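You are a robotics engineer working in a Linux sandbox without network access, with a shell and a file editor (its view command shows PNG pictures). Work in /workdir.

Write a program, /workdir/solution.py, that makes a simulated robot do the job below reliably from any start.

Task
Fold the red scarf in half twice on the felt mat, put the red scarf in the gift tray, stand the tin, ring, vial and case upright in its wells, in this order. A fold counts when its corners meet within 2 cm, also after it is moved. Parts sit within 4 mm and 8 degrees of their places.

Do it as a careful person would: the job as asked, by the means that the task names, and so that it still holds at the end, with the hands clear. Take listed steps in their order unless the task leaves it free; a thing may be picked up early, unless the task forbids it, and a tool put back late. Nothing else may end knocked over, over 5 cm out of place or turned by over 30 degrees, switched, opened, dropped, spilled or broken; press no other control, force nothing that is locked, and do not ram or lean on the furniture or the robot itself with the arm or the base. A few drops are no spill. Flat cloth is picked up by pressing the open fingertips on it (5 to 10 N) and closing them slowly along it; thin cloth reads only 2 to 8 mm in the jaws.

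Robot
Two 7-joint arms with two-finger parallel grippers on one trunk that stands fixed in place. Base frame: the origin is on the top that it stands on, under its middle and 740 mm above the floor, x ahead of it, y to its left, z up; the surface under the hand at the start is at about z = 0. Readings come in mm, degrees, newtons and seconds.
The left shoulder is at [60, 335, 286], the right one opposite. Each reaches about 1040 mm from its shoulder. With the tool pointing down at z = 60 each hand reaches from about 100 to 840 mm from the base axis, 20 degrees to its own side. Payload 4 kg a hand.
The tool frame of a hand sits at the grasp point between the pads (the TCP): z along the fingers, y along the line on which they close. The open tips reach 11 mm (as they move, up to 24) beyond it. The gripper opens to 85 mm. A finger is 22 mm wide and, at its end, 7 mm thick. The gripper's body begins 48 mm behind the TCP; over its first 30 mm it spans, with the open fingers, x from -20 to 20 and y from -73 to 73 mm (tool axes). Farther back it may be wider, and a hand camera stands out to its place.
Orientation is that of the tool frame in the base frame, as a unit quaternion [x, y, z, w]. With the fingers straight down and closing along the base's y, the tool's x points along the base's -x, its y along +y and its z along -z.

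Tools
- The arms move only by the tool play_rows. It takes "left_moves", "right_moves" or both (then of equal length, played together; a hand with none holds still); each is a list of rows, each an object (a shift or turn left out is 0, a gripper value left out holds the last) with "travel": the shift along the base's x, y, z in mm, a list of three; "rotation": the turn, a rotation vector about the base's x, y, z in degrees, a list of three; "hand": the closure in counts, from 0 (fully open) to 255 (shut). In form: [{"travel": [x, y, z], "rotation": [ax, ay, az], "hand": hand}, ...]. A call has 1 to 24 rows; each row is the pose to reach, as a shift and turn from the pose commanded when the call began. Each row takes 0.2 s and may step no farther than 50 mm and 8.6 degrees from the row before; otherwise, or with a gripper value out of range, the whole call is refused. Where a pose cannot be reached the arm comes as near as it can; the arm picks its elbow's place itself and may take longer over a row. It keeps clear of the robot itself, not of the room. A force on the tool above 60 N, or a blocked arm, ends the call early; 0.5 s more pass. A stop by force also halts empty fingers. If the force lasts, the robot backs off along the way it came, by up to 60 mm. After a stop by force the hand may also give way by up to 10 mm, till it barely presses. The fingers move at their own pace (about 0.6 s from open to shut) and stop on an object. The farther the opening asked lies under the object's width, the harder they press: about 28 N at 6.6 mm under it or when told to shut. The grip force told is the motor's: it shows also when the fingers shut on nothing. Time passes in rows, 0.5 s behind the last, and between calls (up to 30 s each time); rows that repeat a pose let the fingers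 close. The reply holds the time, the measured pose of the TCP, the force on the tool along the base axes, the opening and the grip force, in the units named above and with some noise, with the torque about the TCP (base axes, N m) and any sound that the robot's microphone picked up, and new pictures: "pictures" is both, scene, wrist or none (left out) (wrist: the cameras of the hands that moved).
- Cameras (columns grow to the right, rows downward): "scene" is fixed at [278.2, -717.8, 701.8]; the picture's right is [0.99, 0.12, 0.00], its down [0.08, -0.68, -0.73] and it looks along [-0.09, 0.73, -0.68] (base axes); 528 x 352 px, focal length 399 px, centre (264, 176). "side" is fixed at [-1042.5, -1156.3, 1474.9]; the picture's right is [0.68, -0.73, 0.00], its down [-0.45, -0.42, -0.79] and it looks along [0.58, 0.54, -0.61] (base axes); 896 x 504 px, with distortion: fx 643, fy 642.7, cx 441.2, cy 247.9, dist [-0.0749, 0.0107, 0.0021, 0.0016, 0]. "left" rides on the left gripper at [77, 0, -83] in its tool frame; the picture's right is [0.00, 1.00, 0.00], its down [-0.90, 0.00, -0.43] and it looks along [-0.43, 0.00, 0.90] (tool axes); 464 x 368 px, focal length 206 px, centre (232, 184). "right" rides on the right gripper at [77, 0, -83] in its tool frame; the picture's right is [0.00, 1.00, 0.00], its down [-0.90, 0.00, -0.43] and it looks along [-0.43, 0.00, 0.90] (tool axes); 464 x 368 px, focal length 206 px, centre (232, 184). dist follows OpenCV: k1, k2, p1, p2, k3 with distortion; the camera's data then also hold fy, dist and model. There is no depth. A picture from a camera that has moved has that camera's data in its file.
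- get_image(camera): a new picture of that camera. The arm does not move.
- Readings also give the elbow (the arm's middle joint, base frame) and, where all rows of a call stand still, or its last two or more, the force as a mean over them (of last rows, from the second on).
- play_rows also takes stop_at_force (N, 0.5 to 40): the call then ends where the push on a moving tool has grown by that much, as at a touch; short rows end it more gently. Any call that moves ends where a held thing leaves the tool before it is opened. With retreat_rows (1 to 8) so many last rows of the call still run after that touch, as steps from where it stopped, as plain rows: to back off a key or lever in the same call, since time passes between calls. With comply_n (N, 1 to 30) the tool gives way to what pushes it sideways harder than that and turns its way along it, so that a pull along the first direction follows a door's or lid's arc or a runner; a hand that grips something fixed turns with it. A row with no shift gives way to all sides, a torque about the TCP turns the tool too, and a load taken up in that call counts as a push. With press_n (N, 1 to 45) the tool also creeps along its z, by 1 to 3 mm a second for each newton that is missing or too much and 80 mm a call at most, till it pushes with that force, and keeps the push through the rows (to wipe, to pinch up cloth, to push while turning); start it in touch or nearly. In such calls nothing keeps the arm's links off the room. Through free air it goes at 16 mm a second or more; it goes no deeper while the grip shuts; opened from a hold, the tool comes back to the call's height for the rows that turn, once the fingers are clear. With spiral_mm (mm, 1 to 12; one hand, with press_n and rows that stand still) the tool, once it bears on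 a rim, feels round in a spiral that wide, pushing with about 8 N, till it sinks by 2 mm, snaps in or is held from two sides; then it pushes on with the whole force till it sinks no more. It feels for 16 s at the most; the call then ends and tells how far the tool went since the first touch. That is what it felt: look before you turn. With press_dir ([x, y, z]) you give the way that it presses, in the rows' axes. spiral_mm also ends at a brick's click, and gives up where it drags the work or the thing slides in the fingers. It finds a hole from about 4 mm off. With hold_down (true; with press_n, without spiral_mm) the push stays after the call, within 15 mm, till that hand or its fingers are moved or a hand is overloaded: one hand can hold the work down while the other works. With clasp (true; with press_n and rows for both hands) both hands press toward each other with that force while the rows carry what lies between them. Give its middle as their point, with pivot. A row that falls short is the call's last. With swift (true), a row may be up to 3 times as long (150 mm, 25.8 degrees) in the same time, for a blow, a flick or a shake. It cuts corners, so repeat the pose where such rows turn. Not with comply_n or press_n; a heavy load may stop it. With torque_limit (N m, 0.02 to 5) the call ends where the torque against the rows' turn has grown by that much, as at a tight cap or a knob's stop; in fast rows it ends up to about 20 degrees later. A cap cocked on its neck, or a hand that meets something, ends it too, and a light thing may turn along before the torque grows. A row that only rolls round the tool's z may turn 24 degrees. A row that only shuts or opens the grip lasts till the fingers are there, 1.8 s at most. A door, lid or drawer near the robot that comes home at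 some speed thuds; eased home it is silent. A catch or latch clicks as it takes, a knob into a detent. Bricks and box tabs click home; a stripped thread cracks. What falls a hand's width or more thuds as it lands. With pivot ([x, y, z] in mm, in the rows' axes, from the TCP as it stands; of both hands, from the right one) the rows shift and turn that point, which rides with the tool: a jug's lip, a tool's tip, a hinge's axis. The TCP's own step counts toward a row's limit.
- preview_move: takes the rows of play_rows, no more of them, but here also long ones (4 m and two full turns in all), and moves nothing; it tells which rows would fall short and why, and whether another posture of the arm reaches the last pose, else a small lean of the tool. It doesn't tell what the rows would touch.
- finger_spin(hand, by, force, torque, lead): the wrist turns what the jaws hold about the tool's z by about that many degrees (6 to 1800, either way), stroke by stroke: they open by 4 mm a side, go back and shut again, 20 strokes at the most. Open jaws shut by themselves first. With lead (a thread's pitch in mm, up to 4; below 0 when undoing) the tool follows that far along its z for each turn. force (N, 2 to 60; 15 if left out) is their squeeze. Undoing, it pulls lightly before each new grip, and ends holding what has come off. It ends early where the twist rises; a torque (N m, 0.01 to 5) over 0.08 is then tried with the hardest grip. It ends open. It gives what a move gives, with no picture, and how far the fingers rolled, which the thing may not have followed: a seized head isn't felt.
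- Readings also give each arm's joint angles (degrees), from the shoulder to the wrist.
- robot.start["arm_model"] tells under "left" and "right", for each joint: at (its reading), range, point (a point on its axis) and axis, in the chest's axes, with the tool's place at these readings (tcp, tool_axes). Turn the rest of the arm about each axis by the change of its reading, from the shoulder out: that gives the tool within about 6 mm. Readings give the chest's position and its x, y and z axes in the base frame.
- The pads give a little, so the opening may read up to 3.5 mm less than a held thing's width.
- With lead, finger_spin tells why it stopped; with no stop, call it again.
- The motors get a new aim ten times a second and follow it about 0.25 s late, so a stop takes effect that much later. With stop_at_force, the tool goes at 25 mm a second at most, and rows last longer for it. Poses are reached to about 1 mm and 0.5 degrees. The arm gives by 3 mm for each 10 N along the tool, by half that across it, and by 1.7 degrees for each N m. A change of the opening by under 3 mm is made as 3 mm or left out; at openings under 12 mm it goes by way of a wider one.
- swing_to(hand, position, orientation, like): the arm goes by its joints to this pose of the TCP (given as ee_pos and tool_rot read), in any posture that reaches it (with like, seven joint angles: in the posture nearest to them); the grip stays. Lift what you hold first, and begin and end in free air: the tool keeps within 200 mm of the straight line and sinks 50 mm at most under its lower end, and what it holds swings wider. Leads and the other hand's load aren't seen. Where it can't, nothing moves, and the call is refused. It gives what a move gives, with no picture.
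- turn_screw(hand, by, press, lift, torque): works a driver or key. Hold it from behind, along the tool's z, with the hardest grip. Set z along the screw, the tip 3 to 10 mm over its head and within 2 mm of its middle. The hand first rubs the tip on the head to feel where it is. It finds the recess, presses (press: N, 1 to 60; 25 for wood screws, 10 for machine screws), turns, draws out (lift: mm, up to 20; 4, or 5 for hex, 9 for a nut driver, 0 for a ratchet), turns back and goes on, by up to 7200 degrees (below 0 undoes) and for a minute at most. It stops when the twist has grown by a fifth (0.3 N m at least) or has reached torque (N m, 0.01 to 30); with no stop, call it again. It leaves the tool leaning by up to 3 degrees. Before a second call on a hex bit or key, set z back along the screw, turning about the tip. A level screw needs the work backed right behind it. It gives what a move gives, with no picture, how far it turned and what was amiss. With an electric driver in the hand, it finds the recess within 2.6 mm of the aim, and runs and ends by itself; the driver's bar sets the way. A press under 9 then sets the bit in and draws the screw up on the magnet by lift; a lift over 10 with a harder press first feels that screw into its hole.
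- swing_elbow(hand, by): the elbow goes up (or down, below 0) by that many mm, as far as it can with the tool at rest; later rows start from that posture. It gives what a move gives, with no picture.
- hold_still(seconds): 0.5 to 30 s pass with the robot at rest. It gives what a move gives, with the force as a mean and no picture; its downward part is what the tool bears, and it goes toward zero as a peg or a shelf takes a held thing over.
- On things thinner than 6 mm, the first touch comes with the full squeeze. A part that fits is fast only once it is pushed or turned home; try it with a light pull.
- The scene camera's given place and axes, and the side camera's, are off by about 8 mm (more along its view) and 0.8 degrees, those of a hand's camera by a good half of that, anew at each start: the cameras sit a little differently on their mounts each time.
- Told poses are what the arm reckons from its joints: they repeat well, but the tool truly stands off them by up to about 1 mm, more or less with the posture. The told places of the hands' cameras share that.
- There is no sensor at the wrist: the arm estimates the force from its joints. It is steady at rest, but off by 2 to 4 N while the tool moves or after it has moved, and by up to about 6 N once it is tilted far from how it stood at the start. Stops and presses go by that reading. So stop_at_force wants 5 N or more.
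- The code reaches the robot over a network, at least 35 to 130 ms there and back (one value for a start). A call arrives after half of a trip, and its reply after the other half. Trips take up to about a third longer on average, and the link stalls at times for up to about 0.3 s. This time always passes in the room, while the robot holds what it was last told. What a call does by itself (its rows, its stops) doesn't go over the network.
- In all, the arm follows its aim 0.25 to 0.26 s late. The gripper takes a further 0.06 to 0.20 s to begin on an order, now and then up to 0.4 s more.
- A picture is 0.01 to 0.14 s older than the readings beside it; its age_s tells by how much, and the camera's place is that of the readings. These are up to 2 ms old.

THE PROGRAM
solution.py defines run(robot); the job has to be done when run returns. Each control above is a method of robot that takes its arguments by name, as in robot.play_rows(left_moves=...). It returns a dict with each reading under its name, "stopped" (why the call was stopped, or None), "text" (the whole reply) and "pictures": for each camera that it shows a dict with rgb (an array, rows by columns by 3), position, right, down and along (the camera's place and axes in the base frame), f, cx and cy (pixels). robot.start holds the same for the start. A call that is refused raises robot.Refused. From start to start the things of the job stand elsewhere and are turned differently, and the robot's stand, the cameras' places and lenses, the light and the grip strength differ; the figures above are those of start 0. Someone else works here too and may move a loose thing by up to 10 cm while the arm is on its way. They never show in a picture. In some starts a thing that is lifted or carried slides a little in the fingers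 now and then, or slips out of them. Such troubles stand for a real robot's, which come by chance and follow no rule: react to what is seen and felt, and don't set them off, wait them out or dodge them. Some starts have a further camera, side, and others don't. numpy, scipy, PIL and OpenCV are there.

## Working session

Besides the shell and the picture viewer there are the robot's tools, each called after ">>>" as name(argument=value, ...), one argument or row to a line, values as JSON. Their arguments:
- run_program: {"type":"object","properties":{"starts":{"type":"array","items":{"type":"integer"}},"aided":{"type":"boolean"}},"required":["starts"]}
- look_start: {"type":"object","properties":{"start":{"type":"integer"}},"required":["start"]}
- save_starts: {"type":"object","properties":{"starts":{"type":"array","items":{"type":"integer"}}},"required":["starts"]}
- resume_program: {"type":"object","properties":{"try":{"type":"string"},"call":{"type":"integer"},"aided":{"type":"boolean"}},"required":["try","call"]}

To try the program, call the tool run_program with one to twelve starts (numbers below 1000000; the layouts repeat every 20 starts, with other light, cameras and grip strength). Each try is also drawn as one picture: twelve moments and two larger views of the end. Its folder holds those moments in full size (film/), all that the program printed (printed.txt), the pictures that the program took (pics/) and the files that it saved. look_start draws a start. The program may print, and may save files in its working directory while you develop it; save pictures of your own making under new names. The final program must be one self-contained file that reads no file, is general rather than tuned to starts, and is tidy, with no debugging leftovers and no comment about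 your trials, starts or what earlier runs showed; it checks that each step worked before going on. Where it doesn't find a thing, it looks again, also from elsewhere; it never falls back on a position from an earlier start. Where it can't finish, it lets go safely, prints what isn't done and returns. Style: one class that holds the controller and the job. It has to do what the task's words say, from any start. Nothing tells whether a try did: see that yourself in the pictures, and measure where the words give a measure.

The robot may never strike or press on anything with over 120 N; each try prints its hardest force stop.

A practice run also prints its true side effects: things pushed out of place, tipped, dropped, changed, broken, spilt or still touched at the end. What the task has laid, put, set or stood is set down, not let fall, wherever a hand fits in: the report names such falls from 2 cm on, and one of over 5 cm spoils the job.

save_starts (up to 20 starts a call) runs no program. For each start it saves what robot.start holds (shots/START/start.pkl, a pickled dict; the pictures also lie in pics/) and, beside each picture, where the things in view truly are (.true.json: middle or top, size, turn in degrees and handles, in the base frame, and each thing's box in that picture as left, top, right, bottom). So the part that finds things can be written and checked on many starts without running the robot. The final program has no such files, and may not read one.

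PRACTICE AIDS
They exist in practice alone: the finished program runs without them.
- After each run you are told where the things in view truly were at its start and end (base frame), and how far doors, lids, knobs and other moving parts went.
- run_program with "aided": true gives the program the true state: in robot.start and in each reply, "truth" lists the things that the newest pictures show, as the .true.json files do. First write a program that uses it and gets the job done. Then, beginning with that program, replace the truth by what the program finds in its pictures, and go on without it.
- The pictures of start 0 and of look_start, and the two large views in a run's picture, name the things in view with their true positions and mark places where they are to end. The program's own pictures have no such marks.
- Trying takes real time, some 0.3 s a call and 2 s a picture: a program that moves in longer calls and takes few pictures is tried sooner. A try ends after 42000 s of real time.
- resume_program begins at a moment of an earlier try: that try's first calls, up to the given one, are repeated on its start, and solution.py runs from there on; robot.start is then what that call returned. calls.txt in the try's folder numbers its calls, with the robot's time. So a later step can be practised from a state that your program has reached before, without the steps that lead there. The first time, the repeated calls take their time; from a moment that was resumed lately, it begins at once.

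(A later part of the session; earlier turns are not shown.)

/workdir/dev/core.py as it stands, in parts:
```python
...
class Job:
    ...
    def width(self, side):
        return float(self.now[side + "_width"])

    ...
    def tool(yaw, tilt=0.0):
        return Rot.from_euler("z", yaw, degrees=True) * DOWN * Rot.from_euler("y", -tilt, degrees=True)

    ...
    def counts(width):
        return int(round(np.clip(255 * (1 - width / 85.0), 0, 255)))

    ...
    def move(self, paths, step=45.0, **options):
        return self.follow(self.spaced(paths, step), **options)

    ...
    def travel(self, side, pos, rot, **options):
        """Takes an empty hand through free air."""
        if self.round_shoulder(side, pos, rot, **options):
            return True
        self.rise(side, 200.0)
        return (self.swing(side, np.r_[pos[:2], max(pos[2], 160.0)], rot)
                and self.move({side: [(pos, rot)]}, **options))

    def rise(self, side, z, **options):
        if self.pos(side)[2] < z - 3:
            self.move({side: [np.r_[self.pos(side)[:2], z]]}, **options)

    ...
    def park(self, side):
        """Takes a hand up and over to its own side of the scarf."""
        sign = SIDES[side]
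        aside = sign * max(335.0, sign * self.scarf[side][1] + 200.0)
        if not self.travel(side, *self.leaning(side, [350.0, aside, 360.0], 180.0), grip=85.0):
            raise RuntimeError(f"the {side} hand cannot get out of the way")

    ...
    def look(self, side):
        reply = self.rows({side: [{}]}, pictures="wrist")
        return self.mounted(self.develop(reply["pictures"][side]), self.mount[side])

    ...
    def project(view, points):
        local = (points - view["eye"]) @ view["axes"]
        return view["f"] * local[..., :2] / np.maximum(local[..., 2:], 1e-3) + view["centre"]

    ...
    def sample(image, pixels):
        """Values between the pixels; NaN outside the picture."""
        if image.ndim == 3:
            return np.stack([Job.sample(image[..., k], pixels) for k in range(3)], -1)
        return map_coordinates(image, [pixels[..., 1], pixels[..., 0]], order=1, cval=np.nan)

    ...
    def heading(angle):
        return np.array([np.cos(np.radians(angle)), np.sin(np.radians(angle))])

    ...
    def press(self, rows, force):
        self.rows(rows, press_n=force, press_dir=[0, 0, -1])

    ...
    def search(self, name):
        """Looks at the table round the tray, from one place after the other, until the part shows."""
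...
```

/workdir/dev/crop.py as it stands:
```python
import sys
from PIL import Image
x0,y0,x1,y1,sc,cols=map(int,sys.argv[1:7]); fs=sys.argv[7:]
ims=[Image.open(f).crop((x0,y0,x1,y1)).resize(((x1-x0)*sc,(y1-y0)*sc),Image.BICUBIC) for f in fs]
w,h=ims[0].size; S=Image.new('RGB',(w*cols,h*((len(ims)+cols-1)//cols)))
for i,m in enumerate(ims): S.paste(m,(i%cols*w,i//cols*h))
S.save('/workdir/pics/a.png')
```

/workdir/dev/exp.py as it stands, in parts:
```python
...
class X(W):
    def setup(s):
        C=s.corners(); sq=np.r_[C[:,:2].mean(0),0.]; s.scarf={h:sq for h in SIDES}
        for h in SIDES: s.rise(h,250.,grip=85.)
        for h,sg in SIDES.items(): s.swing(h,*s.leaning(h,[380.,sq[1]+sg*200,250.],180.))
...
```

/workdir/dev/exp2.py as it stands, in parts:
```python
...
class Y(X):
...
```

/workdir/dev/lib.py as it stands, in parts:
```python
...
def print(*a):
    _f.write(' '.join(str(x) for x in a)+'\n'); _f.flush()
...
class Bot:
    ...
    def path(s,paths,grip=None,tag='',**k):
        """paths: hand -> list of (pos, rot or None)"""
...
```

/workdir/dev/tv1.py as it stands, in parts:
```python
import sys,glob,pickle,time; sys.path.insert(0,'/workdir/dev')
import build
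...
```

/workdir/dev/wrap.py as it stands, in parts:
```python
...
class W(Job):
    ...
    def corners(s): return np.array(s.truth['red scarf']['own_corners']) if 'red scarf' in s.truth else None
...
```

View /workdir/pics/a.png

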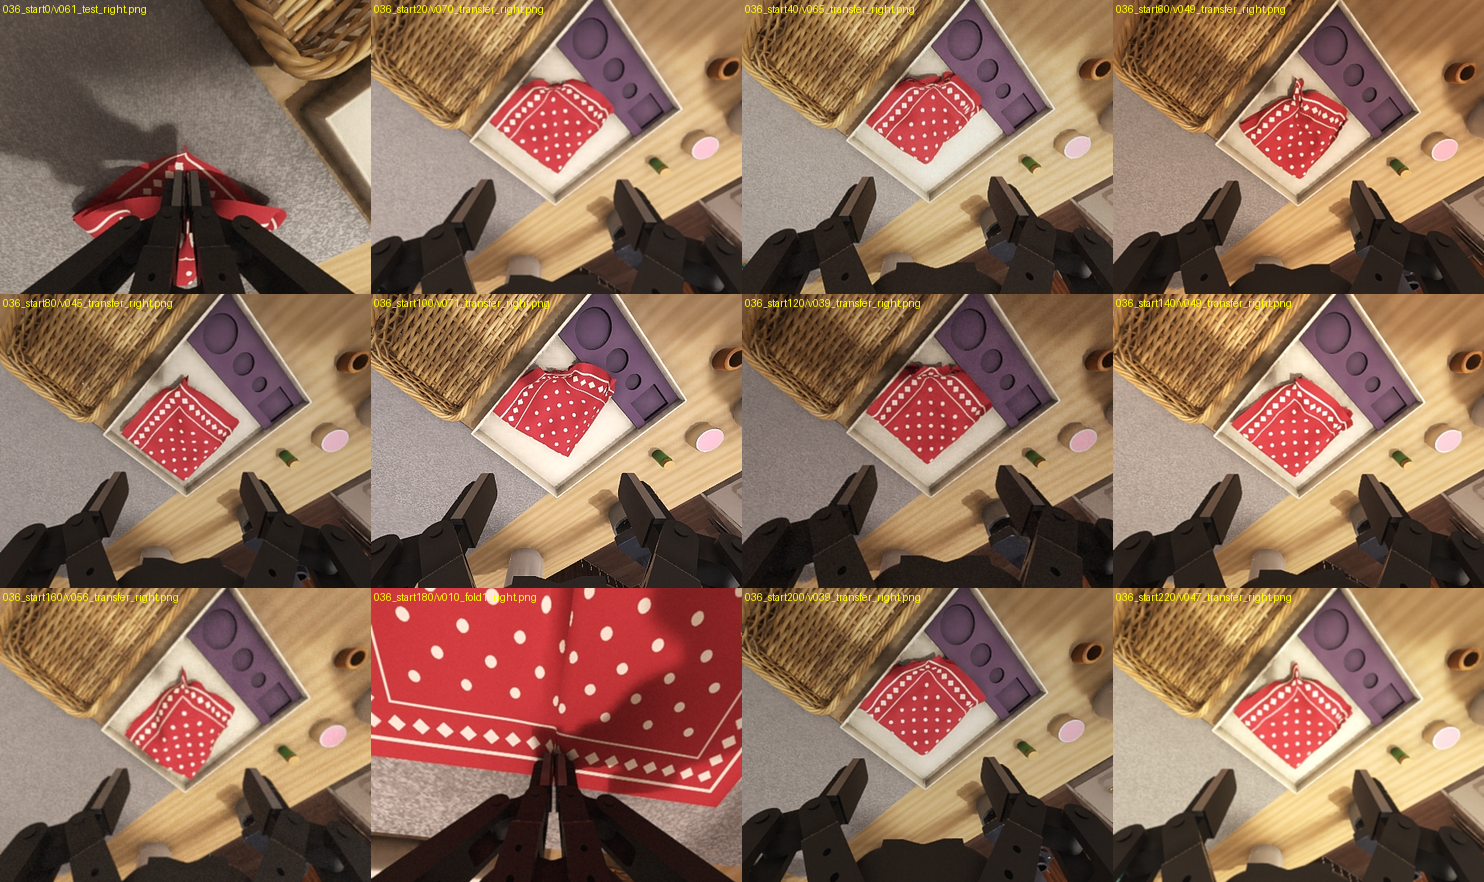

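```bash
cd /workdir; python3 dev/crop.py 177 120 287 250 2 6 $(for s in 0 20 40 60 80 100 120 140 160 180 200 220; do ls runs/036_start$s/v*fold1_left.png | head -1; done) $(for s in 0 20 40 60 80 100 120 140 160 180 200 220; do ls runs/036_start$s/v*fold1_right.png | head -1; done) && python3 -c "
from PIL import Image; print(Image.open('pics/a.png').size)"
```

```text
(1320, 1040)
```

View /workdir/pics/a.png

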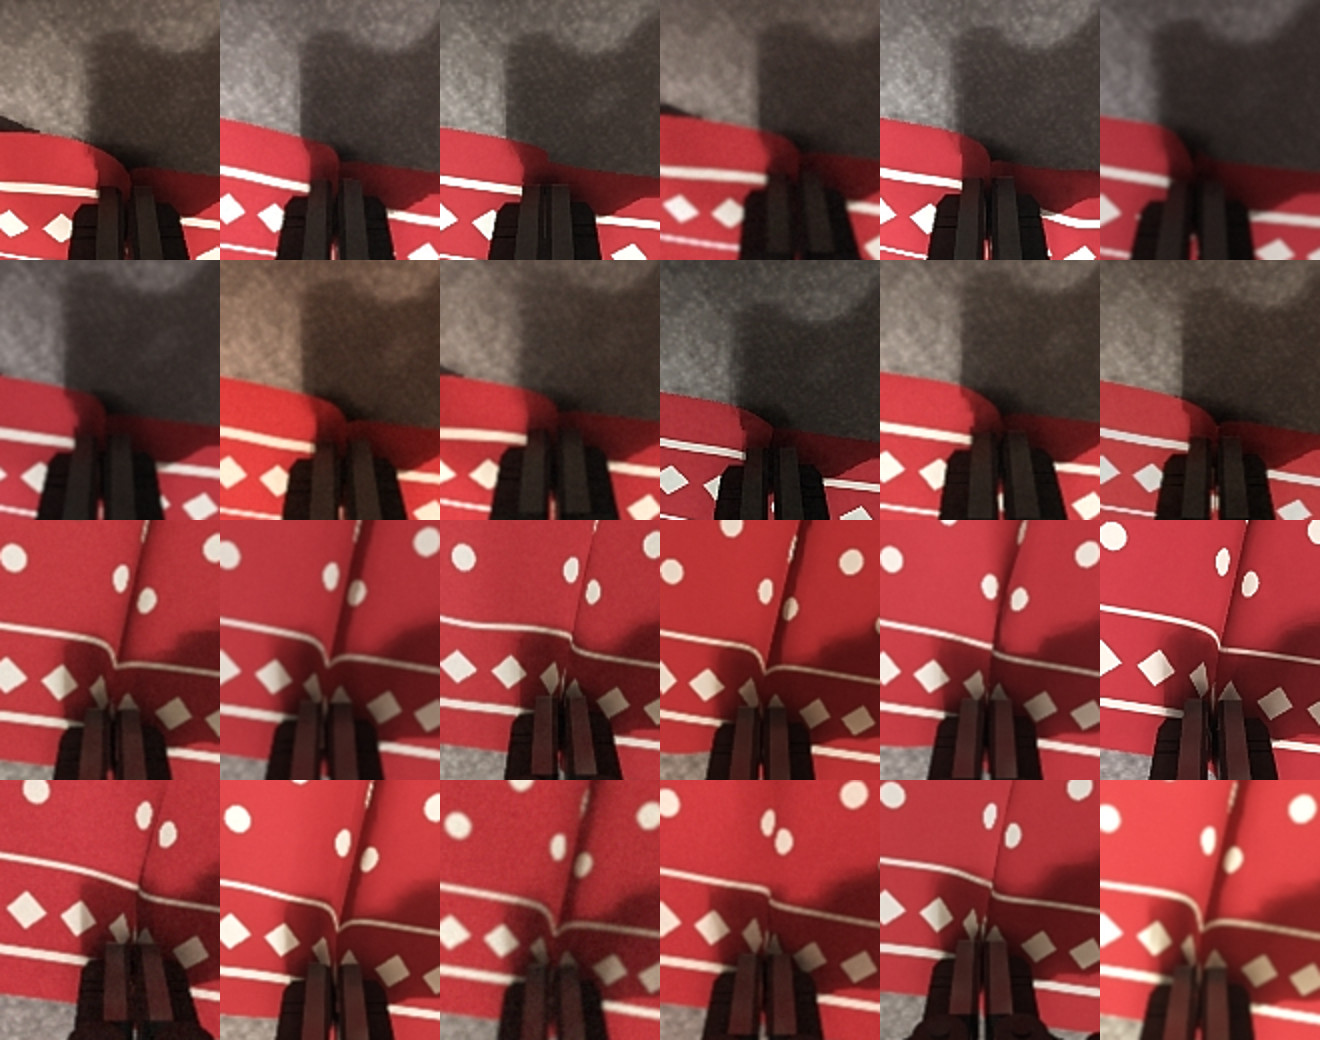

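```bash
cd /workdir; cat > dev/pin.py <<'E'
import sys,re,glob
rows=[]
for r in sys.argv[1:]:
    for f in glob.glob(f'runs/{r}_start*/log.txt'):
        L=[l for l in open(f) if ' pinch ]' in l][:5]
        if len(L)<5: continue
        for h in 'lr':
            g=[re.search(rf' {h}\[([-\d.]+),([-\d.]+),([-\d.]+)\] F\[([-\d,]+)\] w([\d.]+) g(-?\d+)',l) for l in L]
            if not all(g): continue
            rows.append((float(g[1][5]),r,f.split('start')[1].split('/')[0],h,[float(x[5]) for x in g],g[4][6],[round(float(x[1])-float(g[0][1]),1) for x in g[1:]],re.findall(r'top(\d+)',''.join(L))))
for x in sorted(rows)[::-1]: print(*x[1:])
E
python3 dev/pin.py 028 030 036 | head -44
```

```text
028 940 l [32.8, 38.0, 12.8, 10.1, 2.1] 6 [1.1, 1.1, 0.0, -0.8] ['20', '20', '17']
030 940 l [32.8, 37.6, 13.2, 9.2, 0.0] 2 [1.3, 1.2, 1.6, 0.4] ['3', '6', '4']
036 180 l [33.5, 37.1, 13.0, 10.1, 1.4] 4 [0.5, 1.0, 0.6, -0.7] ['18', '15', '16']
036 180 r [33.1, 36.7, 13.0, 10.1, 2.2] 5 [2.0, 0.1, 0.5, 0.2] ['18', '15', '16']
036 40 l [33.5, 36.4, 13.3, 10.0, 0.4] 1 [0.9, 0.1, -0.2, 0.2] ['20', '11', '9']
030 780 r [33.2, 36.4, 8.3, 10.0, 2.0] 6 [1.5, 4.2, 2.5, 2.5] ['21', '20', '19']
028 780 r [33.2, 36.4, 13.3, 10.4, 2.0] 4 [1.3, 2.7, 1.5, 1.2] ['21', '20', '18']
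030 940 r [33.6, 36.3, 12.8, 10.1, 1.3] 2 [1.6, 1.4, 2.6, 0.5] ['3', '6', '4']
030 920 l [32.9, 36.3, 13.1, 9.9, 2.1] 5 [1.1, 0.4, -0.5, -0.6] ['3', '3', '19', '19', '17']
028 940 r [32.8, 36.3, 14.5, 10.5, 2.1] 7 [1.7, 2.5, 0.5, 0.1] ['20', '20', '17']
028 920 r [33.6, 36.3, 12.4, 10.3, 2.1] 7 [1.4, 3.5, 0.9, 1.4] ['3', '21', '17', '15']
028 920 l [32.9, 36.3, 13.1, 9.9, 2.1] 6 [1.4, -0.1, -0.5, 0.4] ['3', '21', '17', '15']
028 840 l [33.3, 36.3, 12.5, 9.6, 2.0] 6 [1.6, 3.5, 0.7, 0.8] ['3', '3', '24', '26', '21']
030 920 r [33.6, 36.1, 13.1, 9.7, 2.1] 6 [1.3, 2.3, 0.7, 0.2] ['3', '3', '19', '19', '17']
030 740 r [32.8, 36.1, 13.2, 10.1, 2.0] 5 [1.5, 3.8, 2.2, 1.1] ['14', '15', '18']
030 740 l [32.8, 36.1, 13.2, 10.1, 1.7] 5 [1.6, 1.2, 0.8, 0.1] ['14', '15', '18']
028 740 r [32.8, 36.1, 12.0, 10.1, 2.0] 5 [1.3, 2.5, 1.0, 1.5] ['3', '3', '21', '20', '19']
028 740 l [32.8, 36.1, 12.9, 10.1, 2.0] 6 [1.1, 0.4, 0.2, -0.5] ['3', '3', '21', '20', '19']
036 40 r [33.5, 36.0, 12.0, 10.0, 2.3] 5 [1.4, 3.4, 0.7, 1.1] ['20', '11', '9']
036 140 r [33.3, 36.0, 9.9, 9.6, 2.1] 6 [1.2, 3.6, 2.0, 1.8] ['21', '20', '16']
030 880 l [33.3, 36.0, 11.2, 9.5, 2.0] 11 [2.1, 0.4, -0.4, -1.2] ['10', '25', '26', '19']
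030 840 r [32.7, 36.0, 12.9, 9.6, 2.0] 6 [1.4, 3.9, 2.6, 2.4] ['20', '20', '17']
030 760 r [32.8, 36.0, 12.0, 9.2, 0.0] 2 [1.5, 3.3, 1.6, 1.0] ['3', '3', '5', '3']
030 760 l [32.8, 36.0, 12.0, 9.6, 0.0] 1 [1.5, -0.2, 0.8, -0.3] ['3', '3', '5', '3']
028 840 r [32.7, 36.0, 11.6, 9.9, 2.0] 5 [1.7, 3.6, 2.2, 1.7] ['3', '3', '24', '26', '21']
028 760 r [33.6, 36.0, 13.2, 10.0, 0.4] 2 [1.3, 1.9, 0.2, -0.3] ['3', '3', '4']
036 140 l [33.6, 35.7, 11.7, 9.9, 2.1] 6 [1.3, 2.0, 0.5, -0.3] ['21', '20', '16']
028 880 l [33.3, 35.7, 11.6, 9.5, 2.0] 10 [1.1, 1.0, -0.1, 0.0] ['3', '23', '21', '18']
036 0 r [32.8, 35.6, 11.6, 10.0, 2.0] 6 [1.5, 1.7, 0.9, 1.5] ['22', '17', '15']
036 0 l [32.8, 35.6, 8.0, 5.6, 1.6] 28 [1.5, 1.0, 0.0, -0.2] ['22', '17', '15']
030 960 r [32.8, 35.6, 12.0, 9.2, 2.0] 9 [1.3, 1.8, 0.8, -0.4] ['20', '19', '18']
030 900 r [32.9, 35.6, 12.4, 10.3, 2.1] 5 [1.0, 4.6, 3.7, 1.4] ['22', '22', '17']
030 840 l [33.3, 35.6, 12.9, 9.6, 2.0] 6 [1.5, 1.1, 0.1, 0.0] ['20', '20', '17']
028 960 r [32.8, 35.6, 10.4, 7.6, 1.5] 18 [1.5, 4.2, 2.8, 2.5] ['15', '15', '16']
028 960 l [32.8, 35.6, 7.6, 5.6, 0.0] 19 [1.6, 2.7, 1.6, 0.3] ['15', '15', '16']
028 900 r [32.9, 35.6, 12.4, 10.3, 2.1] 5 [1.0, 4.6, 3.7, 1.4] ['22', '22', '17']
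028 760 l [32.8, 35.6, 6.8, 9.6, 0.0] 1 [1.5, 1.9, 1.1, 0.3] ['3', '3', '4']
030 780 l [32.8, 35.5, 12.4, 9.5, 2.0] 7 [1.3, 0.4, 0.1, 0.1] ['21', '20', '19']
028 780 l [32.8, 35.5, 12.1, 9.5, 2.0] 8 [1.4, 1.0, 0.6, -0.6] ['21', '20', '18']
036 200 l [33.3, 35.3, 11.2, 9.5, 1.7] 13 [1.1, 0.4, 0.3, 0.3] ['3', '21', '12', '11']
036 100 r [32.6, 35.2, 10.9, 10.2, 2.9] 4 [1.2, 2.0, 1.9, 2.1] ['3', '3', '17', '17', '15']
036 100 l [32.6, 35.2, 11.2, 9.9, 1.9] 4 [1.0, 2.6, 1.3, 0.3] ['3', '3', '17', '17', '15']
036 60 r [32.8, 35.1, 9.1, 7.3, 1.6] 25 [1.4, 2.0, 0.8, -0.3] ['20', '18', '16']
036 60 l [32.8, 35.1, 9.9, 8.1, 1.6] 20 [1.3, 0.7, -0.3, -1.0] ['20', '18', '16']
```

```bash
cd /workdir; cat >> dev/exp2.py <<'E'
    def probe(s,h,edge,name,w=33.,F=42.,th=0.,tilt=0.,dwell=0,inset=19.,steps=5,stride=3.4):
        """One trial of the first pinch at the middle of an edge (0:+x 1:+y 2:-x 3:-y), undone afterwards."""
        C=s.corners()[:,:2]; mid=(C[(edge+2)%4]+C[(edge+3)%4])/2; out=s.heading(90*edge)
        yaw=270.+th if edge%2 else 180.-th
        if tilt: tilt*=np.sign(s.heading(yaw+180)@out)
        rot=s.tool(yaw,tilt); ax=rot.apply(UP); xt=rot.apply([1,0,0]); low=11*xt*-np.sign(xt[2]) if tilt else 0*UP
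        at=lambda x:np.r_[mid-out*inset,MAT+.3]-low-ax*s.tip(x)
        s.travel(h,at(w)+90*UP,rot,grip=w); s.move({h:[(at(w)+UP,rot)]})
        top=lambda:round(s.truth['red scarf']['top_z']); t0=top()
        s.press({h:[{}]*4},F); w0=s.width(h); tr=[(w0,top())]
        ws=w0-stride*np.arange(1,steps+1)-(w0-w)*.5
        row=lambda x,x0:{'hand':s.counts(x),'travel':(at(x)-at(x0)).tolist()}
        if dwell:
            x0=w0
            for x in ws:
                s.press({h:[row(x,x0)]*dwell},F); x0=x; tr.append((s.width(h),top()))
                if top()>13: break
        else: s.press({h:[row(x,w0) for x in ws]},F); tr.append((s.width(h),top()))
        log('R',name,'OK  ' if top()>10 else 'FLAT',h[0],edge,'t0',t0,' '.join(f'{a}:{b}' for a,b in tr))
        s.press({h:[{'hand':s.counts(x)} for x in np.linspace(s.width(h),w+2,4)[1:]]},min(F,15.)); s.rise(h,150.)
E
cat > solution.py <<'E'
import sys; sys.path.insert(0,'/workdir/dev')
from exp2 import *
S=[40,180,760,940,960,920,740,0,100,200,780,840]
def run(robot):
    b=Y(robot); k=S.index(START); b.setup()
    V=[('fast',{}),('dwell',dict(dwell=3)),('w29',dict(dwell=3,w=29.)),('tilt',dict(tilt=25.,inset=15.,dwell=3))]
    for i,(h,e) in enumerate((('left',1),('left',0),('right',3),('right',2))):
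        if i==2: b.park('left')
        n,P=V[(i+k)%4]; b.probe(h,e,n,**P)
E
```

```text
(no output)
```

>>> run_program(
  starts=[40,180,760,940,960,920,740,0,100,200,780,840],
  aided=true,
)

```text
start 40: the program ran to its end; ended at 73 s after 35 calls; force stops 0; side effects: none; picture: runs/037_start40/film.png
truly, at the start (base frame, mm): red scarf middle [400.0, 353.0, 3.0], its own corners [[220.0, 533.0, 3.0], [220.0, 173.0, 3.0], [580.0, 173.0, 3.0], [580.0, 533.0, 3.0]], 100% lying open; felt mat top [460.0, 373.0, 3.0], turned 90.0 degrees; gift tray top [292.0, -37.0, 4.0], turned 90.0 degrees; hair pin tin middle [81.0, -224.0, 13.0], turned -163.0 degrees; wooden scarf ring middle [187.0, -309.0, 13.0], turned 4.0 degrees; glitter vial middle [101.0, -143.0, 21.0], turned -26.0 degrees; brooch case middle [392.0, -306.0, 15.0], turned -133.0 degrees; small wicker basket middle [504.0, -78.0, 20.0], turned -91.0 degrees; gift tray middle [292.0, -77.0, 15.0], turned -90.0 degrees
truly, at the end (base frame, mm): red scarf middle [409.0, 356.0, 4.0], its own corners [[236.0, 537.0, 3.0], [236.0, 177.0, 3.0], [588.0, 184.0, 3.0], [582.0, 530.0, 3.0]], 97% lying open; felt mat top [460.0, 373.0, 3.0], turned 90.0 degrees; gift tray top [292.0, -37.0, 4.0], turned 90.0 degrees; hair pin tin middle [81.0, -224.0, 13.0], turned -163.0 degrees; wooden scarf ring middle [187.0, -309.0, 13.0], turned 4.0 degrees; glitter vial middle [101.0, -143.0, 21.0], turned -26.0 degrees; brooch case middle [392.0, -306.0, 15.0], turned -133.0 degrees; folded teal t-shirt middle [345.0, 768.0, 31.0], turned -89.0 degrees; folded teal t-shirt middle [355.0, 772.0, 10.0], turned -91.0 degrees

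start 180: the program ran to its end; ended at 75 s after 35 calls; force stops 0; side effects: none; picture: runs/037_start180/film.png
truly, at the start (base frame, mm): red scarf middle [400.0, 353.0, 3.0], its own corners [[220.0, 533.0, 3.0], [220.0, 173.0, 3.0], [580.0, 173.0, 3.0], [580.0, 533.0, 3.0]], 100% lying open; felt mat top [460.0, 373.0, 3.0], turned 90.0 degrees; gift tray top [292.0, -38.0, 4.0], turned 90.0 degrees; hair pin tin middle [81.0, -224.0, 13.0], turned -163.0 degrees; wooden scarf ring middle [187.0, -309.0, 13.0], turned 4.0 degrees; glitter vial middle [101.0, -143.0, 21.0], turned -26.0 degrees; brooch case middle [392.0, -306.0, 15.0], turned -133.0 degrees; small wicker basket middle [504.0, -79.0, 20.0], turned -91.0 degrees; gift tray middle [292.0, -78.0, 15.0], turned -90.0 degrees
truly, at the end (base frame, mm): red scarf middle [404.0, 356.0, 4.0], its own corners [[229.0, 534.0, 3.0], [223.0, 185.0, 3.0], [582.0, 181.0, 3.0], [582.0, 529.0, 3.0]], 98% lying open; felt mat top [460.0, 373.0, 3.0], turned 90.0 degrees; gift tray top [292.0, -38.0, 4.0], turned 90.0 degrees; hair pin tin middle [81.0, -224.0, 13.0], turned -163.0 degrees; wooden scarf ring middle [187.0, -309.0, 13.0], turned 4.0 degrees; glitter vial middle [101.0, -143.0, 21.0], turned -26.0 degrees; brooch case middle [392.0, -306.0, 15.0], turned -133.0 degrees; folded teal t-shirt middle [345.0, 768.0, 31.0], turned -89.0 degrees; folded teal t-shirt middle [355.0, 772.0, 10.0], turned -91.0 degrees

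start 760: the program ran to its end; ended at 78 s after 35 calls; force stops 0; side effects: none; picture: runs/037_start760/film.png
truly, at the start (base frame, mm): red scarf middle [400.0, 353.0, 3.0], its own corners [[220.0, 533.0, 3.0], [220.0, 173.0, 3.0], [580.0, 173.0, 3.0], [580.0, 533.0, 3.0]], 100% lying open; felt mat top [460.0, 373.0, 3.0], turned 90.0 degrees; gift tray top [292.0, -37.0, 4.0], turned 90.0 degrees; hair pin tin middle [81.0, -224.0, 13.0], turned -163.0 degrees; wooden scarf ring middle [187.0, -309.0, 13.0], turned 4.0 degrees; glitter vial middle [101.0, -143.0, 21.0], turned -26.0 degrees; brooch case middle [392.0, -306.0, 15.0], turned -133.0 degrees; small wicker basket middle [504.0, -78.0, 20.0], turned -91.0 degrees; gift tray middle [292.0, -77.0, 15.0], turned -90.0 degrees
truly, at the end (base frame, mm): red scarf middle [406.0, 355.0, 4.0], its own corners [[231.0, 531.0, 3.0], [235.0, 174.0, 3.0], [582.0, 182.0, 3.0], [580.0, 532.0, 3.0]], 97% lying open; felt mat top [460.0, 373.0, 3.0], turned 90.0 degrees; gift tray top [292.0, -37.0, 4.0], turned 90.0 degrees; hair pin tin middle [81.0, -224.0, 13.0], turned -163.0 degrees; wooden scarf ring middle [187.0, -309.0, 13.0], turned 4.0 degrees; glitter vial middle [101.0, -143.0, 21.0], turned -26.0 degrees; brooch case middle [392.0, -306.0, 15.0], turned -133.0 degrees; folded teal t-shirt middle [345.0, 768.0, 31.0], turned -89.0 degrees; folded teal t-shirt middle [355.0, 772.0, 10.0], turned -91.0 degrees

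start 940: the program ran to its end; ended at 79 s after 34 calls; force stops 0; side effects: none; picture: runs/037_start940/film.png
truly, at the start (base frame, mm): red scarf middle [400.0, 353.0, 3.0], its own corners [[220.0, 533.0, 3.0], [220.0, 173.0, 3.0], [580.0, 173.0, 3.0], [580.0, 533.0, 3.0]], 100% lying open; felt mat top [460.0, 373.0, 3.0], turned 90.0 degrees; gift tray top [292.0, -38.0, 4.0], turned 90.0 degrees; hair pin tin middle [81.0, -224.0, 13.0], turned -163.0 degrees; wooden scarf ring middle [187.0, -309.0, 13.0], turned 4.0 degrees; glitter vial middle [101.0, -143.0, 21.0], turned -26.0 degrees; brooch case middle [392.0, -306.0, 15.0], turned -133.0 degrees; small wicker basket middle [504.0, -79.0, 20.0], turned -91.0 degrees; gift tray middle [292.0, -78.0, 15.0], turned -90.0 degrees; bare hair stick middle [232.0, -447.0, 22.0], turned -90.0 degrees; hair stick pattern card middle [619.0, -645.0, 133.0], turned -90.0 degrees; bare hair stick middle [232.0, -485.0, 22.0], turned -90.0 degrees
truly, at the end (base frame, mm): red scarf middle [403.0, 354.0, 4.0], its own corners [[222.0, 528.0, 3.0], [225.0, 178.0, 3.0], [582.0, 178.0, 3.0], [580.0, 532.0, 3.0]], 99% lying open; felt mat top [460.0, 373.0, 3.0], turned 90.0 degrees; gift tray top [292.0, -38.0, 4.0], turned 90.0 degrees; hair pin tin middle [81.0, -224.0, 13.0], turned -163.0 degrees; wooden scarf ring middle [187.0, -309.0, 13.0], turned 4.0 degrees; glitter vial middle [101.0, -143.0, 21.0], turned -26.0 degrees; brooch case middle [392.0, -306.0, 15.0], turned -133.0 degrees; folded teal t-shirt middle [345.0, 768.0, 31.0], turned -89.0 degrees; folded teal t-shirt middle [355.0, 772.0, 10.0], turned -91.0 degrees

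start 960: the program ran to its end; ended at 79 s after 32 calls; force stops 0; side effects: none; picture: runs/037_start960/film.png
truly, at the start (base frame, mm): red scarf middle [400.0, 353.0, 3.0], its own corners [[220.0, 533.0, 3.0], [220.0, 173.0, 3.0], [580.0, 173.0, 3.0], [580.0, 533.0, 3.0]], 100% lying open; felt mat top [460.0, 373.0, 3.0], turned 90.0 degrees; gift tray top [292.0, -37.0, 4.0], turned 90.0 degrees; hair pin tin middle [81.0, -224.0, 13.0], turned -163.0 degrees; wooden scarf ring middle [187.0, -309.0, 13.0], turned 4.0 degrees; glitter vial middle [101.0, -143.0, 21.0], turned -26.0 degrees; brooch case middle [392.0, -306.0, 15.0], turned -133.0 degrees; small wicker basket middle [504.0, -78.0, 20.0], turned -91.0 degrees; gift tray middle [292.0, -77.0, 15.0], turned -90.0 degrees; bare hair stick middle [232.0, -446.0, 22.0], turned -90.0 degrees
truly, at the end (base frame, mm): red scarf middle [409.0, 356.0, 4.0], its own corners [[235.0, 536.0, 3.0], [234.0, 176.0, 3.0], [589.0, 187.0, 3.0], [588.0, 525.0, 3.0]], 98% lying open; felt mat top [460.0, 373.0, 3.0], turned 90.0 degrees; gift tray top [292.0, -37.0, 4.0], turned 90.0 degrees; hair pin tin middle [81.0, -224.0, 13.0], turned -163.0 degrees; wooden scarf ring middle [187.0, -309.0, 13.0], turned 4.0 degrees; glitter vial middle [101.0, -143.0, 21.0], turned -26.0 degrees; brooch case middle [392.0, -306.0, 15.0], turned -133.0 degrees; folded teal t-shirt middle [345.0, 768.0, 31.0], turned -89.0 degrees; folded teal t-shirt middle [355.0, 772.0, 10.0], turned -91.0 degrees

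start 920: the program ran to its end; ended at 75 s after 34 calls; force stops 0; side effects: none; picture: runs/037_start920/film.png
truly, at the start (base frame, mm): red scarf middle [400.0, 353.0, 3.0], its own corners [[220.0, 533.0, 3.0], [220.0, 173.0, 3.0], [580.0, 173.0, 3.0], [580.0, 533.0, 3.0]], 100% lying open; felt mat top [460.0, 373.0, 3.0], turned 90.0 degrees; gift tray top [292.0, -38.0, 4.0], turned 90.0 degrees; hair pin tin middle [81.0, -224.0, 13.0], turned -163.0 degrees; wooden scarf ring middle [187.0, -309.0, 13.0], turned 4.0 degrees; glitter vial middle [101.0, -143.0, 21.0], turned -26.0 degrees; brooch case middle [392.0, -306.0, 15.0], turned -133.0 degrees; small wicker basket middle [504.0, -79.0, 20.0], turned -91.0 degrees; gift tray middle [292.0, -78.0, 15.0], turned -90.0 degrees
truly, at the end (base frame, mm): red scarf middle [405.0, 356.0, 4.0], its own corners [[231.0, 534.0, 3.0], [225.0, 183.0, 3.0], [583.0, 178.0, 3.0], [579.0, 535.0, 3.0]], 98% lying open; felt mat top [460.0, 373.0, 3.0], turned 90.0 degrees; gift tray top [292.0, -38.0, 4.0], turned 90.0 degrees; hair pin tin middle [81.0, -224.0, 13.0], turned -163.0 degrees; wooden scarf ring middle [187.0, -309.0, 13.0], turned 4.0 degrees; glitter vial middle [101.0, -143.0, 21.0], turned -26.0 degrees; brooch case middle [392.0, -306.0, 15.0], turned -133.0 degrees; folded teal t-shirt middle [345.0, 768.0, 31.0], turned -89.0 degrees; folded teal t-shirt middle [355.0, 772.0, 10.0], turned -91.0 degrees

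start 740: the program ran to its end; ended at 81 s after 33 calls; force stops 0; side effects: none; picture: runs/037_start740/film.png
truly, at the start (base frame, mm): red scarf middle [400.0, 353.0, 3.0], its own corners [[220.0, 533.0, 3.0], [220.0, 173.0, 3.0], [580.0, 173.0, 3.0], [580.0, 533.0, 3.0]], 100% lying open; felt mat top [460.0, 373.0, 3.0], turned 90.0 degrees; gift tray top [292.0, -37.0, 4.0], turned 90.0 degrees; hair pin tin middle [81.0, -224.0, 13.0], turned -163.0 degrees; wooden scarf ring middle [187.0, -309.0, 13.0], turned 4.0 degrees; glitter vial middle [101.0, -143.0, 21.0], turned -26.0 degrees; brooch case middle [392.0, -306.0, 15.0], turned -133.0 degrees; small wicker basket middle [504.0, -78.0, 20.0], turned -91.0 degrees; gift tray middle [292.0, -77.0, 15.0], turned -90.0 degrees; bare hair stick middle [232.0, -446.0, 22.0], turned -90.0 degrees; bare hair stick middle [232.0, -484.0, 22.0], turned -90.0 degrees
truly, at the end (base frame, mm): red scarf middle [402.0, 355.0, 4.0], its own corners [[230.0, 536.0, 3.0], [221.0, 182.0, 3.0], [577.0, 175.0, 3.0], [581.0, 530.0, 3.0]], 100% lying open; felt mat top [460.0, 373.0, 3.0], turned 90.0 degrees; gift tray top [292.0, -37.0, 4.0], turned 90.0 degrees; hair pin tin middle [81.0, -224.0, 13.0], turned -163.0 degrees; wooden scarf ring middle [187.0, -309.0, 13.0], turned 4.0 degrees; glitter vial middle [101.0, -143.0, 21.0], turned -26.0 degrees; brooch case middle [392.0, -306.0, 15.0], turned -133.0 degrees; folded teal t-shirt middle [345.0, 768.0, 31.0], turned -89.0 degrees; folded teal t-shirt middle [355.0, 772.0, 10.0], turned -91.0 degrees

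start 0: the program ran to its end; ended at 86 s after 32 calls; force stops 0; side effects: none; picture: runs/037_start0/film.png
truly, at the start (base frame, mm): red scarf middle [400.0, 353.0, 3.0], its own corners [[220.0, 533.0, 3.0], [220.0, 173.0, 3.0], [580.0, 173.0, 3.0], [580.0, 533.0, 3.0]], 100% lying open; felt mat top [460.0, 373.0, 3.0], turned 90.0 degrees; gift tray top [292.0, -37.0, 4.0], turned 90.0 degrees; hair pin tin middle [81.0, -224.0, 13.0], turned -163.0 degrees; wooden scarf ring middle [187.0, -309.0, 13.0], turned 4.0 degrees; glitter vial middle [101.0, -143.0, 21.0], turned -26.0 degrees; brooch case middle [392.0, -306.0, 15.0], turned -133.0 degrees; small wicker basket middle [504.0, -78.0, 20.0], turned -91.0 degrees; gift tray middle [292.0, -77.0, 15.0], turned -90.0 degrees; bare hair stick middle [232.0, -446.0, 22.0], turned -90.0 degrees
truly, at the end (base frame, mm): red scarf middle [409.0, 358.0, 4.0], its own corners [[238.0, 540.0, 3.0], [231.0, 182.0, 3.0], [590.0, 189.0, 3.0], [588.0, 526.0, 3.0]], 98% lying open; felt mat top [460.0, 373.0, 3.0], turned 90.0 degrees; gift tray top [292.0, -37.0, 4.0], turned 90.0 degrees; hair pin tin middle [81.0, -224.0, 13.0], turned -163.0 degrees; wooden scarf ring middle [187.0, -309.0, 13.0], turned 4.0 degrees; glitter vial middle [101.0, -143.0, 21.0], turned -26.0 degrees; brooch case middle [392.0, -306.0, 15.0], turned -133.0 degrees; folded teal t-shirt middle [345.0, 768.0, 31.0], turned -89.0 degrees; folded teal t-shirt middle [355.0, 772.0, 10.0], turned -91.0 degrees

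start 100: the program ran to its end; ended at 75 s after 32 calls; force stops 0; side effects: none; picture: runs/037_start100/film.png
truly, at the start (base frame, mm): red scarf middle [400.0, 353.0, 3.0], its own corners [[220.0, 533.0, 3.0], [220.0, 173.0, 3.0], [580.0, 173.0, 3.0], [580.0, 533.0, 3.0]], 100% lying open; felt mat top [460.0, 373.0, 3.0], turned 90.0 degrees; gift tray top [292.0, -37.0, 4.0], turned 90.0 degrees; hair pin tin middle [81.0, -224.0, 13.0], turned -163.0 degrees; wooden scarf ring middle [187.0, -309.0, 13.0], turned 4.0 degrees; glitter vial middle [101.0, -143.0, 21.0], turned -26.0 degrees; brooch case middle [392.0, -306.0, 15.0], turned -133.0 degrees; small wicker basket middle [504.0, -78.0, 20.0], turned -91.0 degrees; gift tray middle [292.0, -77.0, 15.0], turned -90.0 degrees
truly, at the end (base frame, mm): red scarf middle [408.0, 354.0, 4.0], its own corners [[233.0, 533.0, 3.0], [237.0, 173.0, 3.0], [589.0, 186.0, 3.0], [585.0, 524.0, 3.0]], 97% lying open; felt mat top [460.0, 373.0, 3.0], turned 90.0 degrees; gift tray top [292.0, -37.0, 4.0], turned 90.0 degrees; hair pin tin middle [81.0, -224.0, 13.0], turned -163.0 degrees; wooden scarf ring middle [187.0, -309.0, 13.0], turned 4.0 degrees; glitter vial middle [101.0, -143.0, 21.0], turned -26.0 degrees; brooch case middle [392.0, -306.0, 15.0], turned -133.0 degrees; folded teal t-shirt middle [345.0, 768.0, 31.0], turned -89.0 degrees; folded teal t-shirt middle [355.0, 772.0, 10.0], turned -91.0 degrees

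start 200: the program ran to its end; ended at 89 s after 37 calls; force stops 0; side effects: none; picture: runs/037_start200/film.png
truly, at the start (base frame, mm): red scarf middle [400.0, 353.0, 3.0], its own corners [[220.0, 533.0, 3.0], [220.0, 173.0, 3.0], [580.0, 173.0, 3.0], [580.0, 533.0, 3.0]], 100% lying open; felt mat top [460.0, 373.0, 3.0], turned 90.0 degrees; gift tray top [292.0, -37.0, 4.0], turned 90.0 degrees; hair pin tin middle [81.0, -224.0, 13.0], turned -163.0 degrees; wooden scarf ring middle [187.0, -309.0, 13.0], turned 4.0 degrees; glitter vial middle [101.0, -143.0, 21.0], turned -26.0 degrees; brooch case middle [392.0, -306.0, 15.0], turned -133.0 degrees; small wicker basket middle [504.0, -78.0, 20.0], turned -91.0 degrees; gift tray middle [292.0, -77.0, 15.0], turned -90.0 degrees
truly, at the end (base frame, mm): red scarf middle [406.0, 357.0, 5.0], its own corners [[236.0, 536.0, 3.0], [225.0, 189.0, 3.0], [581.0, 182.0, 3.0], [584.0, 525.0, 3.0]], 95% lying open; felt mat top [460.0, 373.0, 3.0], turned 90.0 degrees; gift tray top [292.0, -37.0, 4.0], turned 90.0 degrees; hair pin tin middle [81.0, -224.0, 13.0], turned -163.0 degrees; wooden scarf ring middle [187.0, -309.0, 13.0], turned 4.0 degrees; glitter vial middle [101.0, -143.0, 21.0], turned -26.0 degrees; brooch case middle [392.0, -306.0, 15.0], turned -133.0 degrees; folded teal t-shirt middle [345.0, 768.0, 31.0], turned -89.0 degrees; folded teal t-shirt middle [355.0, 772.0, 10.0], turned -91.0 degrees

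start 780: the program ran to its end; ended at 75 s after 36 calls; force stops 0; side effects: none; picture: runs/037_start780/film.png
truly, at the start (base frame, mm): red scarf middle [400.0, 353.0, 3.0], its own corners [[220.0, 533.0, 3.0], [220.0, 173.0, 3.0], [580.0, 173.0, 3.0], [580.0, 533.0, 3.0]], 100% lying open; felt mat top [460.0, 373.0, 3.0], turned 90.0 degrees; gift tray top [292.0, -38.0, 4.0], turned 90.0 degrees; hair pin tin middle [81.0, -224.0, 13.0], turned -163.0 degrees; wooden scarf ring middle [187.0, -309.0, 13.0], turned 4.0 degrees; glitter vial middle [101.0, -143.0, 21.0], turned -26.0 degrees; brooch case middle [392.0, -306.0, 15.0], turned -133.0 degrees; small wicker basket middle [504.0, -79.0, 20.0], turned -91.0 degrees; gift tray middle [292.0, -78.0, 15.0], turned -90.0 degrees
truly, at the end (base frame, mm): red scarf middle [403.0, 353.0, 4.0], its own corners [[228.0, 532.0, 3.0], [228.0, 175.0, 3.0], [580.0, 178.0, 3.0], [580.0, 529.0, 3.0]], 99% lying open; felt mat top [460.0, 373.0, 3.0], turned 90.0 degrees; gift tray top [292.0, -38.0, 4.0], turned 90.0 degrees; hair pin tin middle [81.0, -224.0, 13.0], turned -163.0 degrees; wooden scarf ring middle [187.0, -309.0, 13.0], turned 4.0 degrees; glitter vial middle [101.0, -143.0, 21.0], turned -26.0 degrees; brooch case middle [392.0, -306.0, 15.0], turned -133.0 degrees; folded teal t-shirt middle [345.0, 768.0, 31.0], turned -89.0 degrees; folded teal t-shirt middle [355.0, 772.0, 10.0], turned -91.0 degrees

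start 840: the program ran to its end; ended at 78 s after 31 calls; force stops 0; side effects: none; picture: runs/037_start840/film.png
truly, at the start (base frame, mm): red scarf middle [400.0, 353.0, 3.0], its own corners [[220.0, 533.0, 3.0], [220.0, 173.0, 3.0], [580.0, 173.0, 3.0], [580.0, 533.0, 3.0]], 100% lying open; felt mat top [460.0, 373.0, 3.0], turned 90.0 degrees; gift tray top [292.0, -38.0, 4.0], turned 90.0 degrees; hair pin tin middle [81.0, -224.0, 13.0], turned -163.0 degrees; wooden scarf ring middle [187.0, -309.0, 13.0], turned 4.0 degrees; glitter vial middle [101.0, -143.0, 21.0], turned -26.0 degrees; brooch case middle [392.0, -306.0, 15.0], turned -133.0 degrees; small wicker basket middle [504.0, -79.0, 20.0], turned -91.0 degrees; gift tray middle [292.0, -78.0, 15.0], turned -90.0 degrees
truly, at the end (base frame, mm): red scarf middle [401.0, 353.0, 4.0], its own corners [[223.0, 527.0, 3.0], [224.0, 174.0, 3.0], [583.0, 179.0, 3.0], [575.0, 532.0, 3.0]], 100% lying open; felt mat top [460.0, 373.0, 3.0], turned 90.0 degrees; gift tray top [292.0, -38.0, 4.0], turned 90.0 degrees; hair pin tin middle [81.0, -224.0, 13.0], turned -163.0 degrees; wooden scarf ring middle [187.0, -309.0, 13.0], turned 4.0 degrees; glitter vial middle [101.0, -143.0, 21.0], turned -26.0 degrees; brooch case middle [392.0, -306.0, 15.0], turned -133.0 degrees; folded teal t-shirt middle [345.0, 768.0, 31.0], turned -89.0 degrees; folded teal t-shirt middle [355.0, 772.0, 10.0], turned -91.0 degrees
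```

```bash
cd /workdir; grep -H '^R' runs/037_*/log.txt | sed 's/runs.037_start//;s/.log.txt:R//' | sort -k2,2 -k1,1n
```

```text
0 dwell OK   r 3 t0 3 35.2:3 32.4:18
40 dwell FLAT l 0 t0 3 36.4:3 34.1:3 30.8:3 27.2:3 24.1:3 20.4:3
100 dwell OK   l 0 t0 12 35.2:12 32.6:12 28.8:12 26.9:13 19.5:19
180 dwell OK   l 1 t0 3 36.7:3 35.3:3 32.0:3 29.5:3 25.2:11 21.6:13
200 dwell FLAT l 1 t0 3 35.6:3 32.8:3 28.3:3 26.3:3 22.7:3 19.3:3
740 dwell OK   r 2 t0 16 32.5:16 32.5:16
760 dwell OK   r 2 t0 18 34.8:18 34.8:18
780 dwell OK   r 2 t0 17 35.5:17 35.2:17
840 dwell OK   r 3 t0 16 35.6:16 34.3:17
920 dwell FLAT l 1 t0 3 36.3:3 34.7:3 31.3:3 28.1:3 24.8:3 21.2:3
940 dwell OK   r 3 t0 14 37.2:14 36.3:14
960 dwell OK   l 0 t0 12 35.1:12 32.8:12 28.8:11 26.7:10 22.0:21
0 fast FLAT l 0 t0 3 34.4:3 18.4:8
40 fast FLAT l 1 t0 3 36.0:3 20.8:3
100 fast OK   l 1 t0 3 35.2:3 19.2:15
180 fast OK   r 2 t0 18 36.0:18 22.0:21
200 fast OK   r 2 t0 14 33.9:14 17.9:20
740 fast OK   r 3 t0 14 35.6:14 19.6:19
760 fast OK   r 3 t0 3 35.6:3 19.6:19
780 fast OK   r 3 t0 11 35.5:11 20.4:20
840 fast OK   l 0 t0 3 35.6:3 19.5:18
920 fast OK   r 2 t0 16 34.7:16 19.6:21
940 fast OK   l 0 t0 3 38.0:3 22.1:15
960 fast OK   l 1 t0 3 36.0:3 19.6:14
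0 tilt FLAT l 1 t0 3 40.4:3 36.8:3 30.8:3 26.0:3 26.0:3 21.2:3
40 tilt OK   r 2 t0 17 33.5:17 30.4:17
100 tilt OK   r 2 t0 22 33.3:22 30.1:22
180 tilt OK   r 3 t0 17 37.4:17 37.4:17
200 tilt OK   r 3 t0 3 34.7:3 32.8:3 28.3:12 25.2:15
740 tilt OK   l 0 t0 12 34.7:12 33.9:12 32.5:13 26.0:14
760 tilt FLAT l 0 t0 3 35.2:3 32.4:3 32.4:3 28.4:3 24.0:3 21.6:3
780 tilt OK   l 0 t0 11 40.5:11 35.2:11 32.0:11 31.3:11 26.9:11 22.8:11
840 tilt FLAT l 1 t0 3 35.6:3 34.3:3 34.3:3 27.7:3 26.7:3 24.1:3
920 tilt OK   r 3 t0 16 37.5:16 36.3:16
940 tilt FLAT l 1 t0 3 35.7:3 34.9:3 33.2:3 30.9:3 30.0:3 30.0:3
960 tilt OK   r 2 t0 22 32.8:22 29.5:22
0 w29 OK   r 2 t0 13 31.6:13 29.6:13 25.6:15
40 w29 OK   r 3 t0 3 32.0:3 30.0:3 26.0:11 22.8:15
100 w29 OK   r 3 t0 20 31.4:20 28.8:20
180 w29 OK   l 0 t0 11 32.8:11 29.5:11 28.1:11 24.8:10 21.2:10 17.6:14
200 w29 FLAT l 0 t0 3 30.8:3 27.7:3 25.2:3 21.3:3 17.1:3 14.0:4
740 w29 OK   l 1 t0 3 31.6:3 30.5:3 27.2:3 22.7:10 19.9:12 15.7:14
760 w29 FLAT l 1 t0 3 31.6:3 29.6:3 26.0:3 22.4:3 19.2:3 15.6:3
780 w29 OK   l 1 t0 3 31.3:3 29.2:3 26.9:3 22.8:10 20.7:11 16.3:14
840 w29 OK   r 2 t0 15 31.4:15 29.7:16
920 w29 OK   l 0 t0 3 32.0:3 28.8:3 26.9:3 23.2:11 20.0:16
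940 w29 OK   r 2 t0 12 32.3:12 32.8:12 28.8:13 23.9:16
960 w29 OK   r 3 t0 22 31.2:22 28.4:23
```

```bash
cd /workdir
cat >> dev/exp2.py <<'E'
    def notch(s,h,out):
        v=s.look(h); p=s.pos(h)[:2]; along=np.array([-out[1],out[0]])
        S,T=np.meshgrid(np.arange(-36,36.1,1.),np.arange(-5,40.1,.5),indexing='ij')
        pts=np.dstack([p+S[...,None]*along+T[...,None]*out,np.full(S.shape,MAT)])
        t=s.sample(v['tones'],s.project(v,pts)); red=(t[...,1]>.55)&(t[...,2]>-.3)
        edge=np.where(red,T,-5).max(1); a=np.abs(S[:,0])
        fit=np.polyfit(S[a>20,0],edge[a>20],1); d=np.polyval(fit,S[:,0])-edge
        return round(float(d[a<8].max()),1),round(float(d[a<8].mean()),1)
    def probe2(s,h,edge,name,w=33.,F=42.,th=0.,inset=19.,steps=5,drag=0.,to=17.,tries=3):
        C=s.corners()[:,:2]; mid=(C[(edge+2)%4]+C[(edge+3)%4])/2; out=s.heading(90*edge)
        rot=s.tool(90*edge+180+(th if edge%2 else -th))
        at=lambda x:np.r_[mid-out*(inset+drag*(w-x)/(w-to)),MAT+.3+s.tip(x)]
        s.travel(h,at(w)+90*UP,rot,grip=w); s.move({h:[(at(w)+UP,rot)]})
        top=lambda:round(s.truth['red scarf']['top_z']); t0=top()
        s.press({h:[{}]*4},F); tr=[s.width(h)]
        row=lambda x,x0:{'hand':s.counts(x),'travel':(at(x)-at(x0)).tolist()}
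        for k in range(tries):
            s.press({h:[row(x,w) for x in np.linspace(w,to,steps+1)[1:]]},F); n=s.notch(h,out); tr.append((s.width(h),top(),n))
            if n[0]>6: break
            s.press({h:[row(x,to) for x in np.linspace(to,w+3,5)[1:]]},F); tr.append((s.width(h),top()))
        log('R',name,h[0],edge,'t0',t0,*tr)
        s.press({h:[{'hand':s.counts(x)} for x in np.linspace(s.width(h),w+2,4)[1:]]},min(F,15.)); s.rise(h,150.)
E
cat > solution.py <<'E'
import sys; sys.path.insert(0,'/workdir/dev')
from exp2 import *
S=[40,180,760,940,960,920,740,0,100,200,780,840]
def run(robot):
    b=Y(robot); k=S.index(START); b.setup()
    V=[('st5',{}),('st2',dict(steps=2)),('st1',dict(steps=1)),('drag',dict(drag=6.))]
    for i,(h,e) in enumerate((('left',1),('left',0),('right',3),('right',2))):
        if i==2: b.park('left')
        n,P=V[(i+k)%4]; b.probe2(h,e,n,**P)
E
```

```text
(no output)
```

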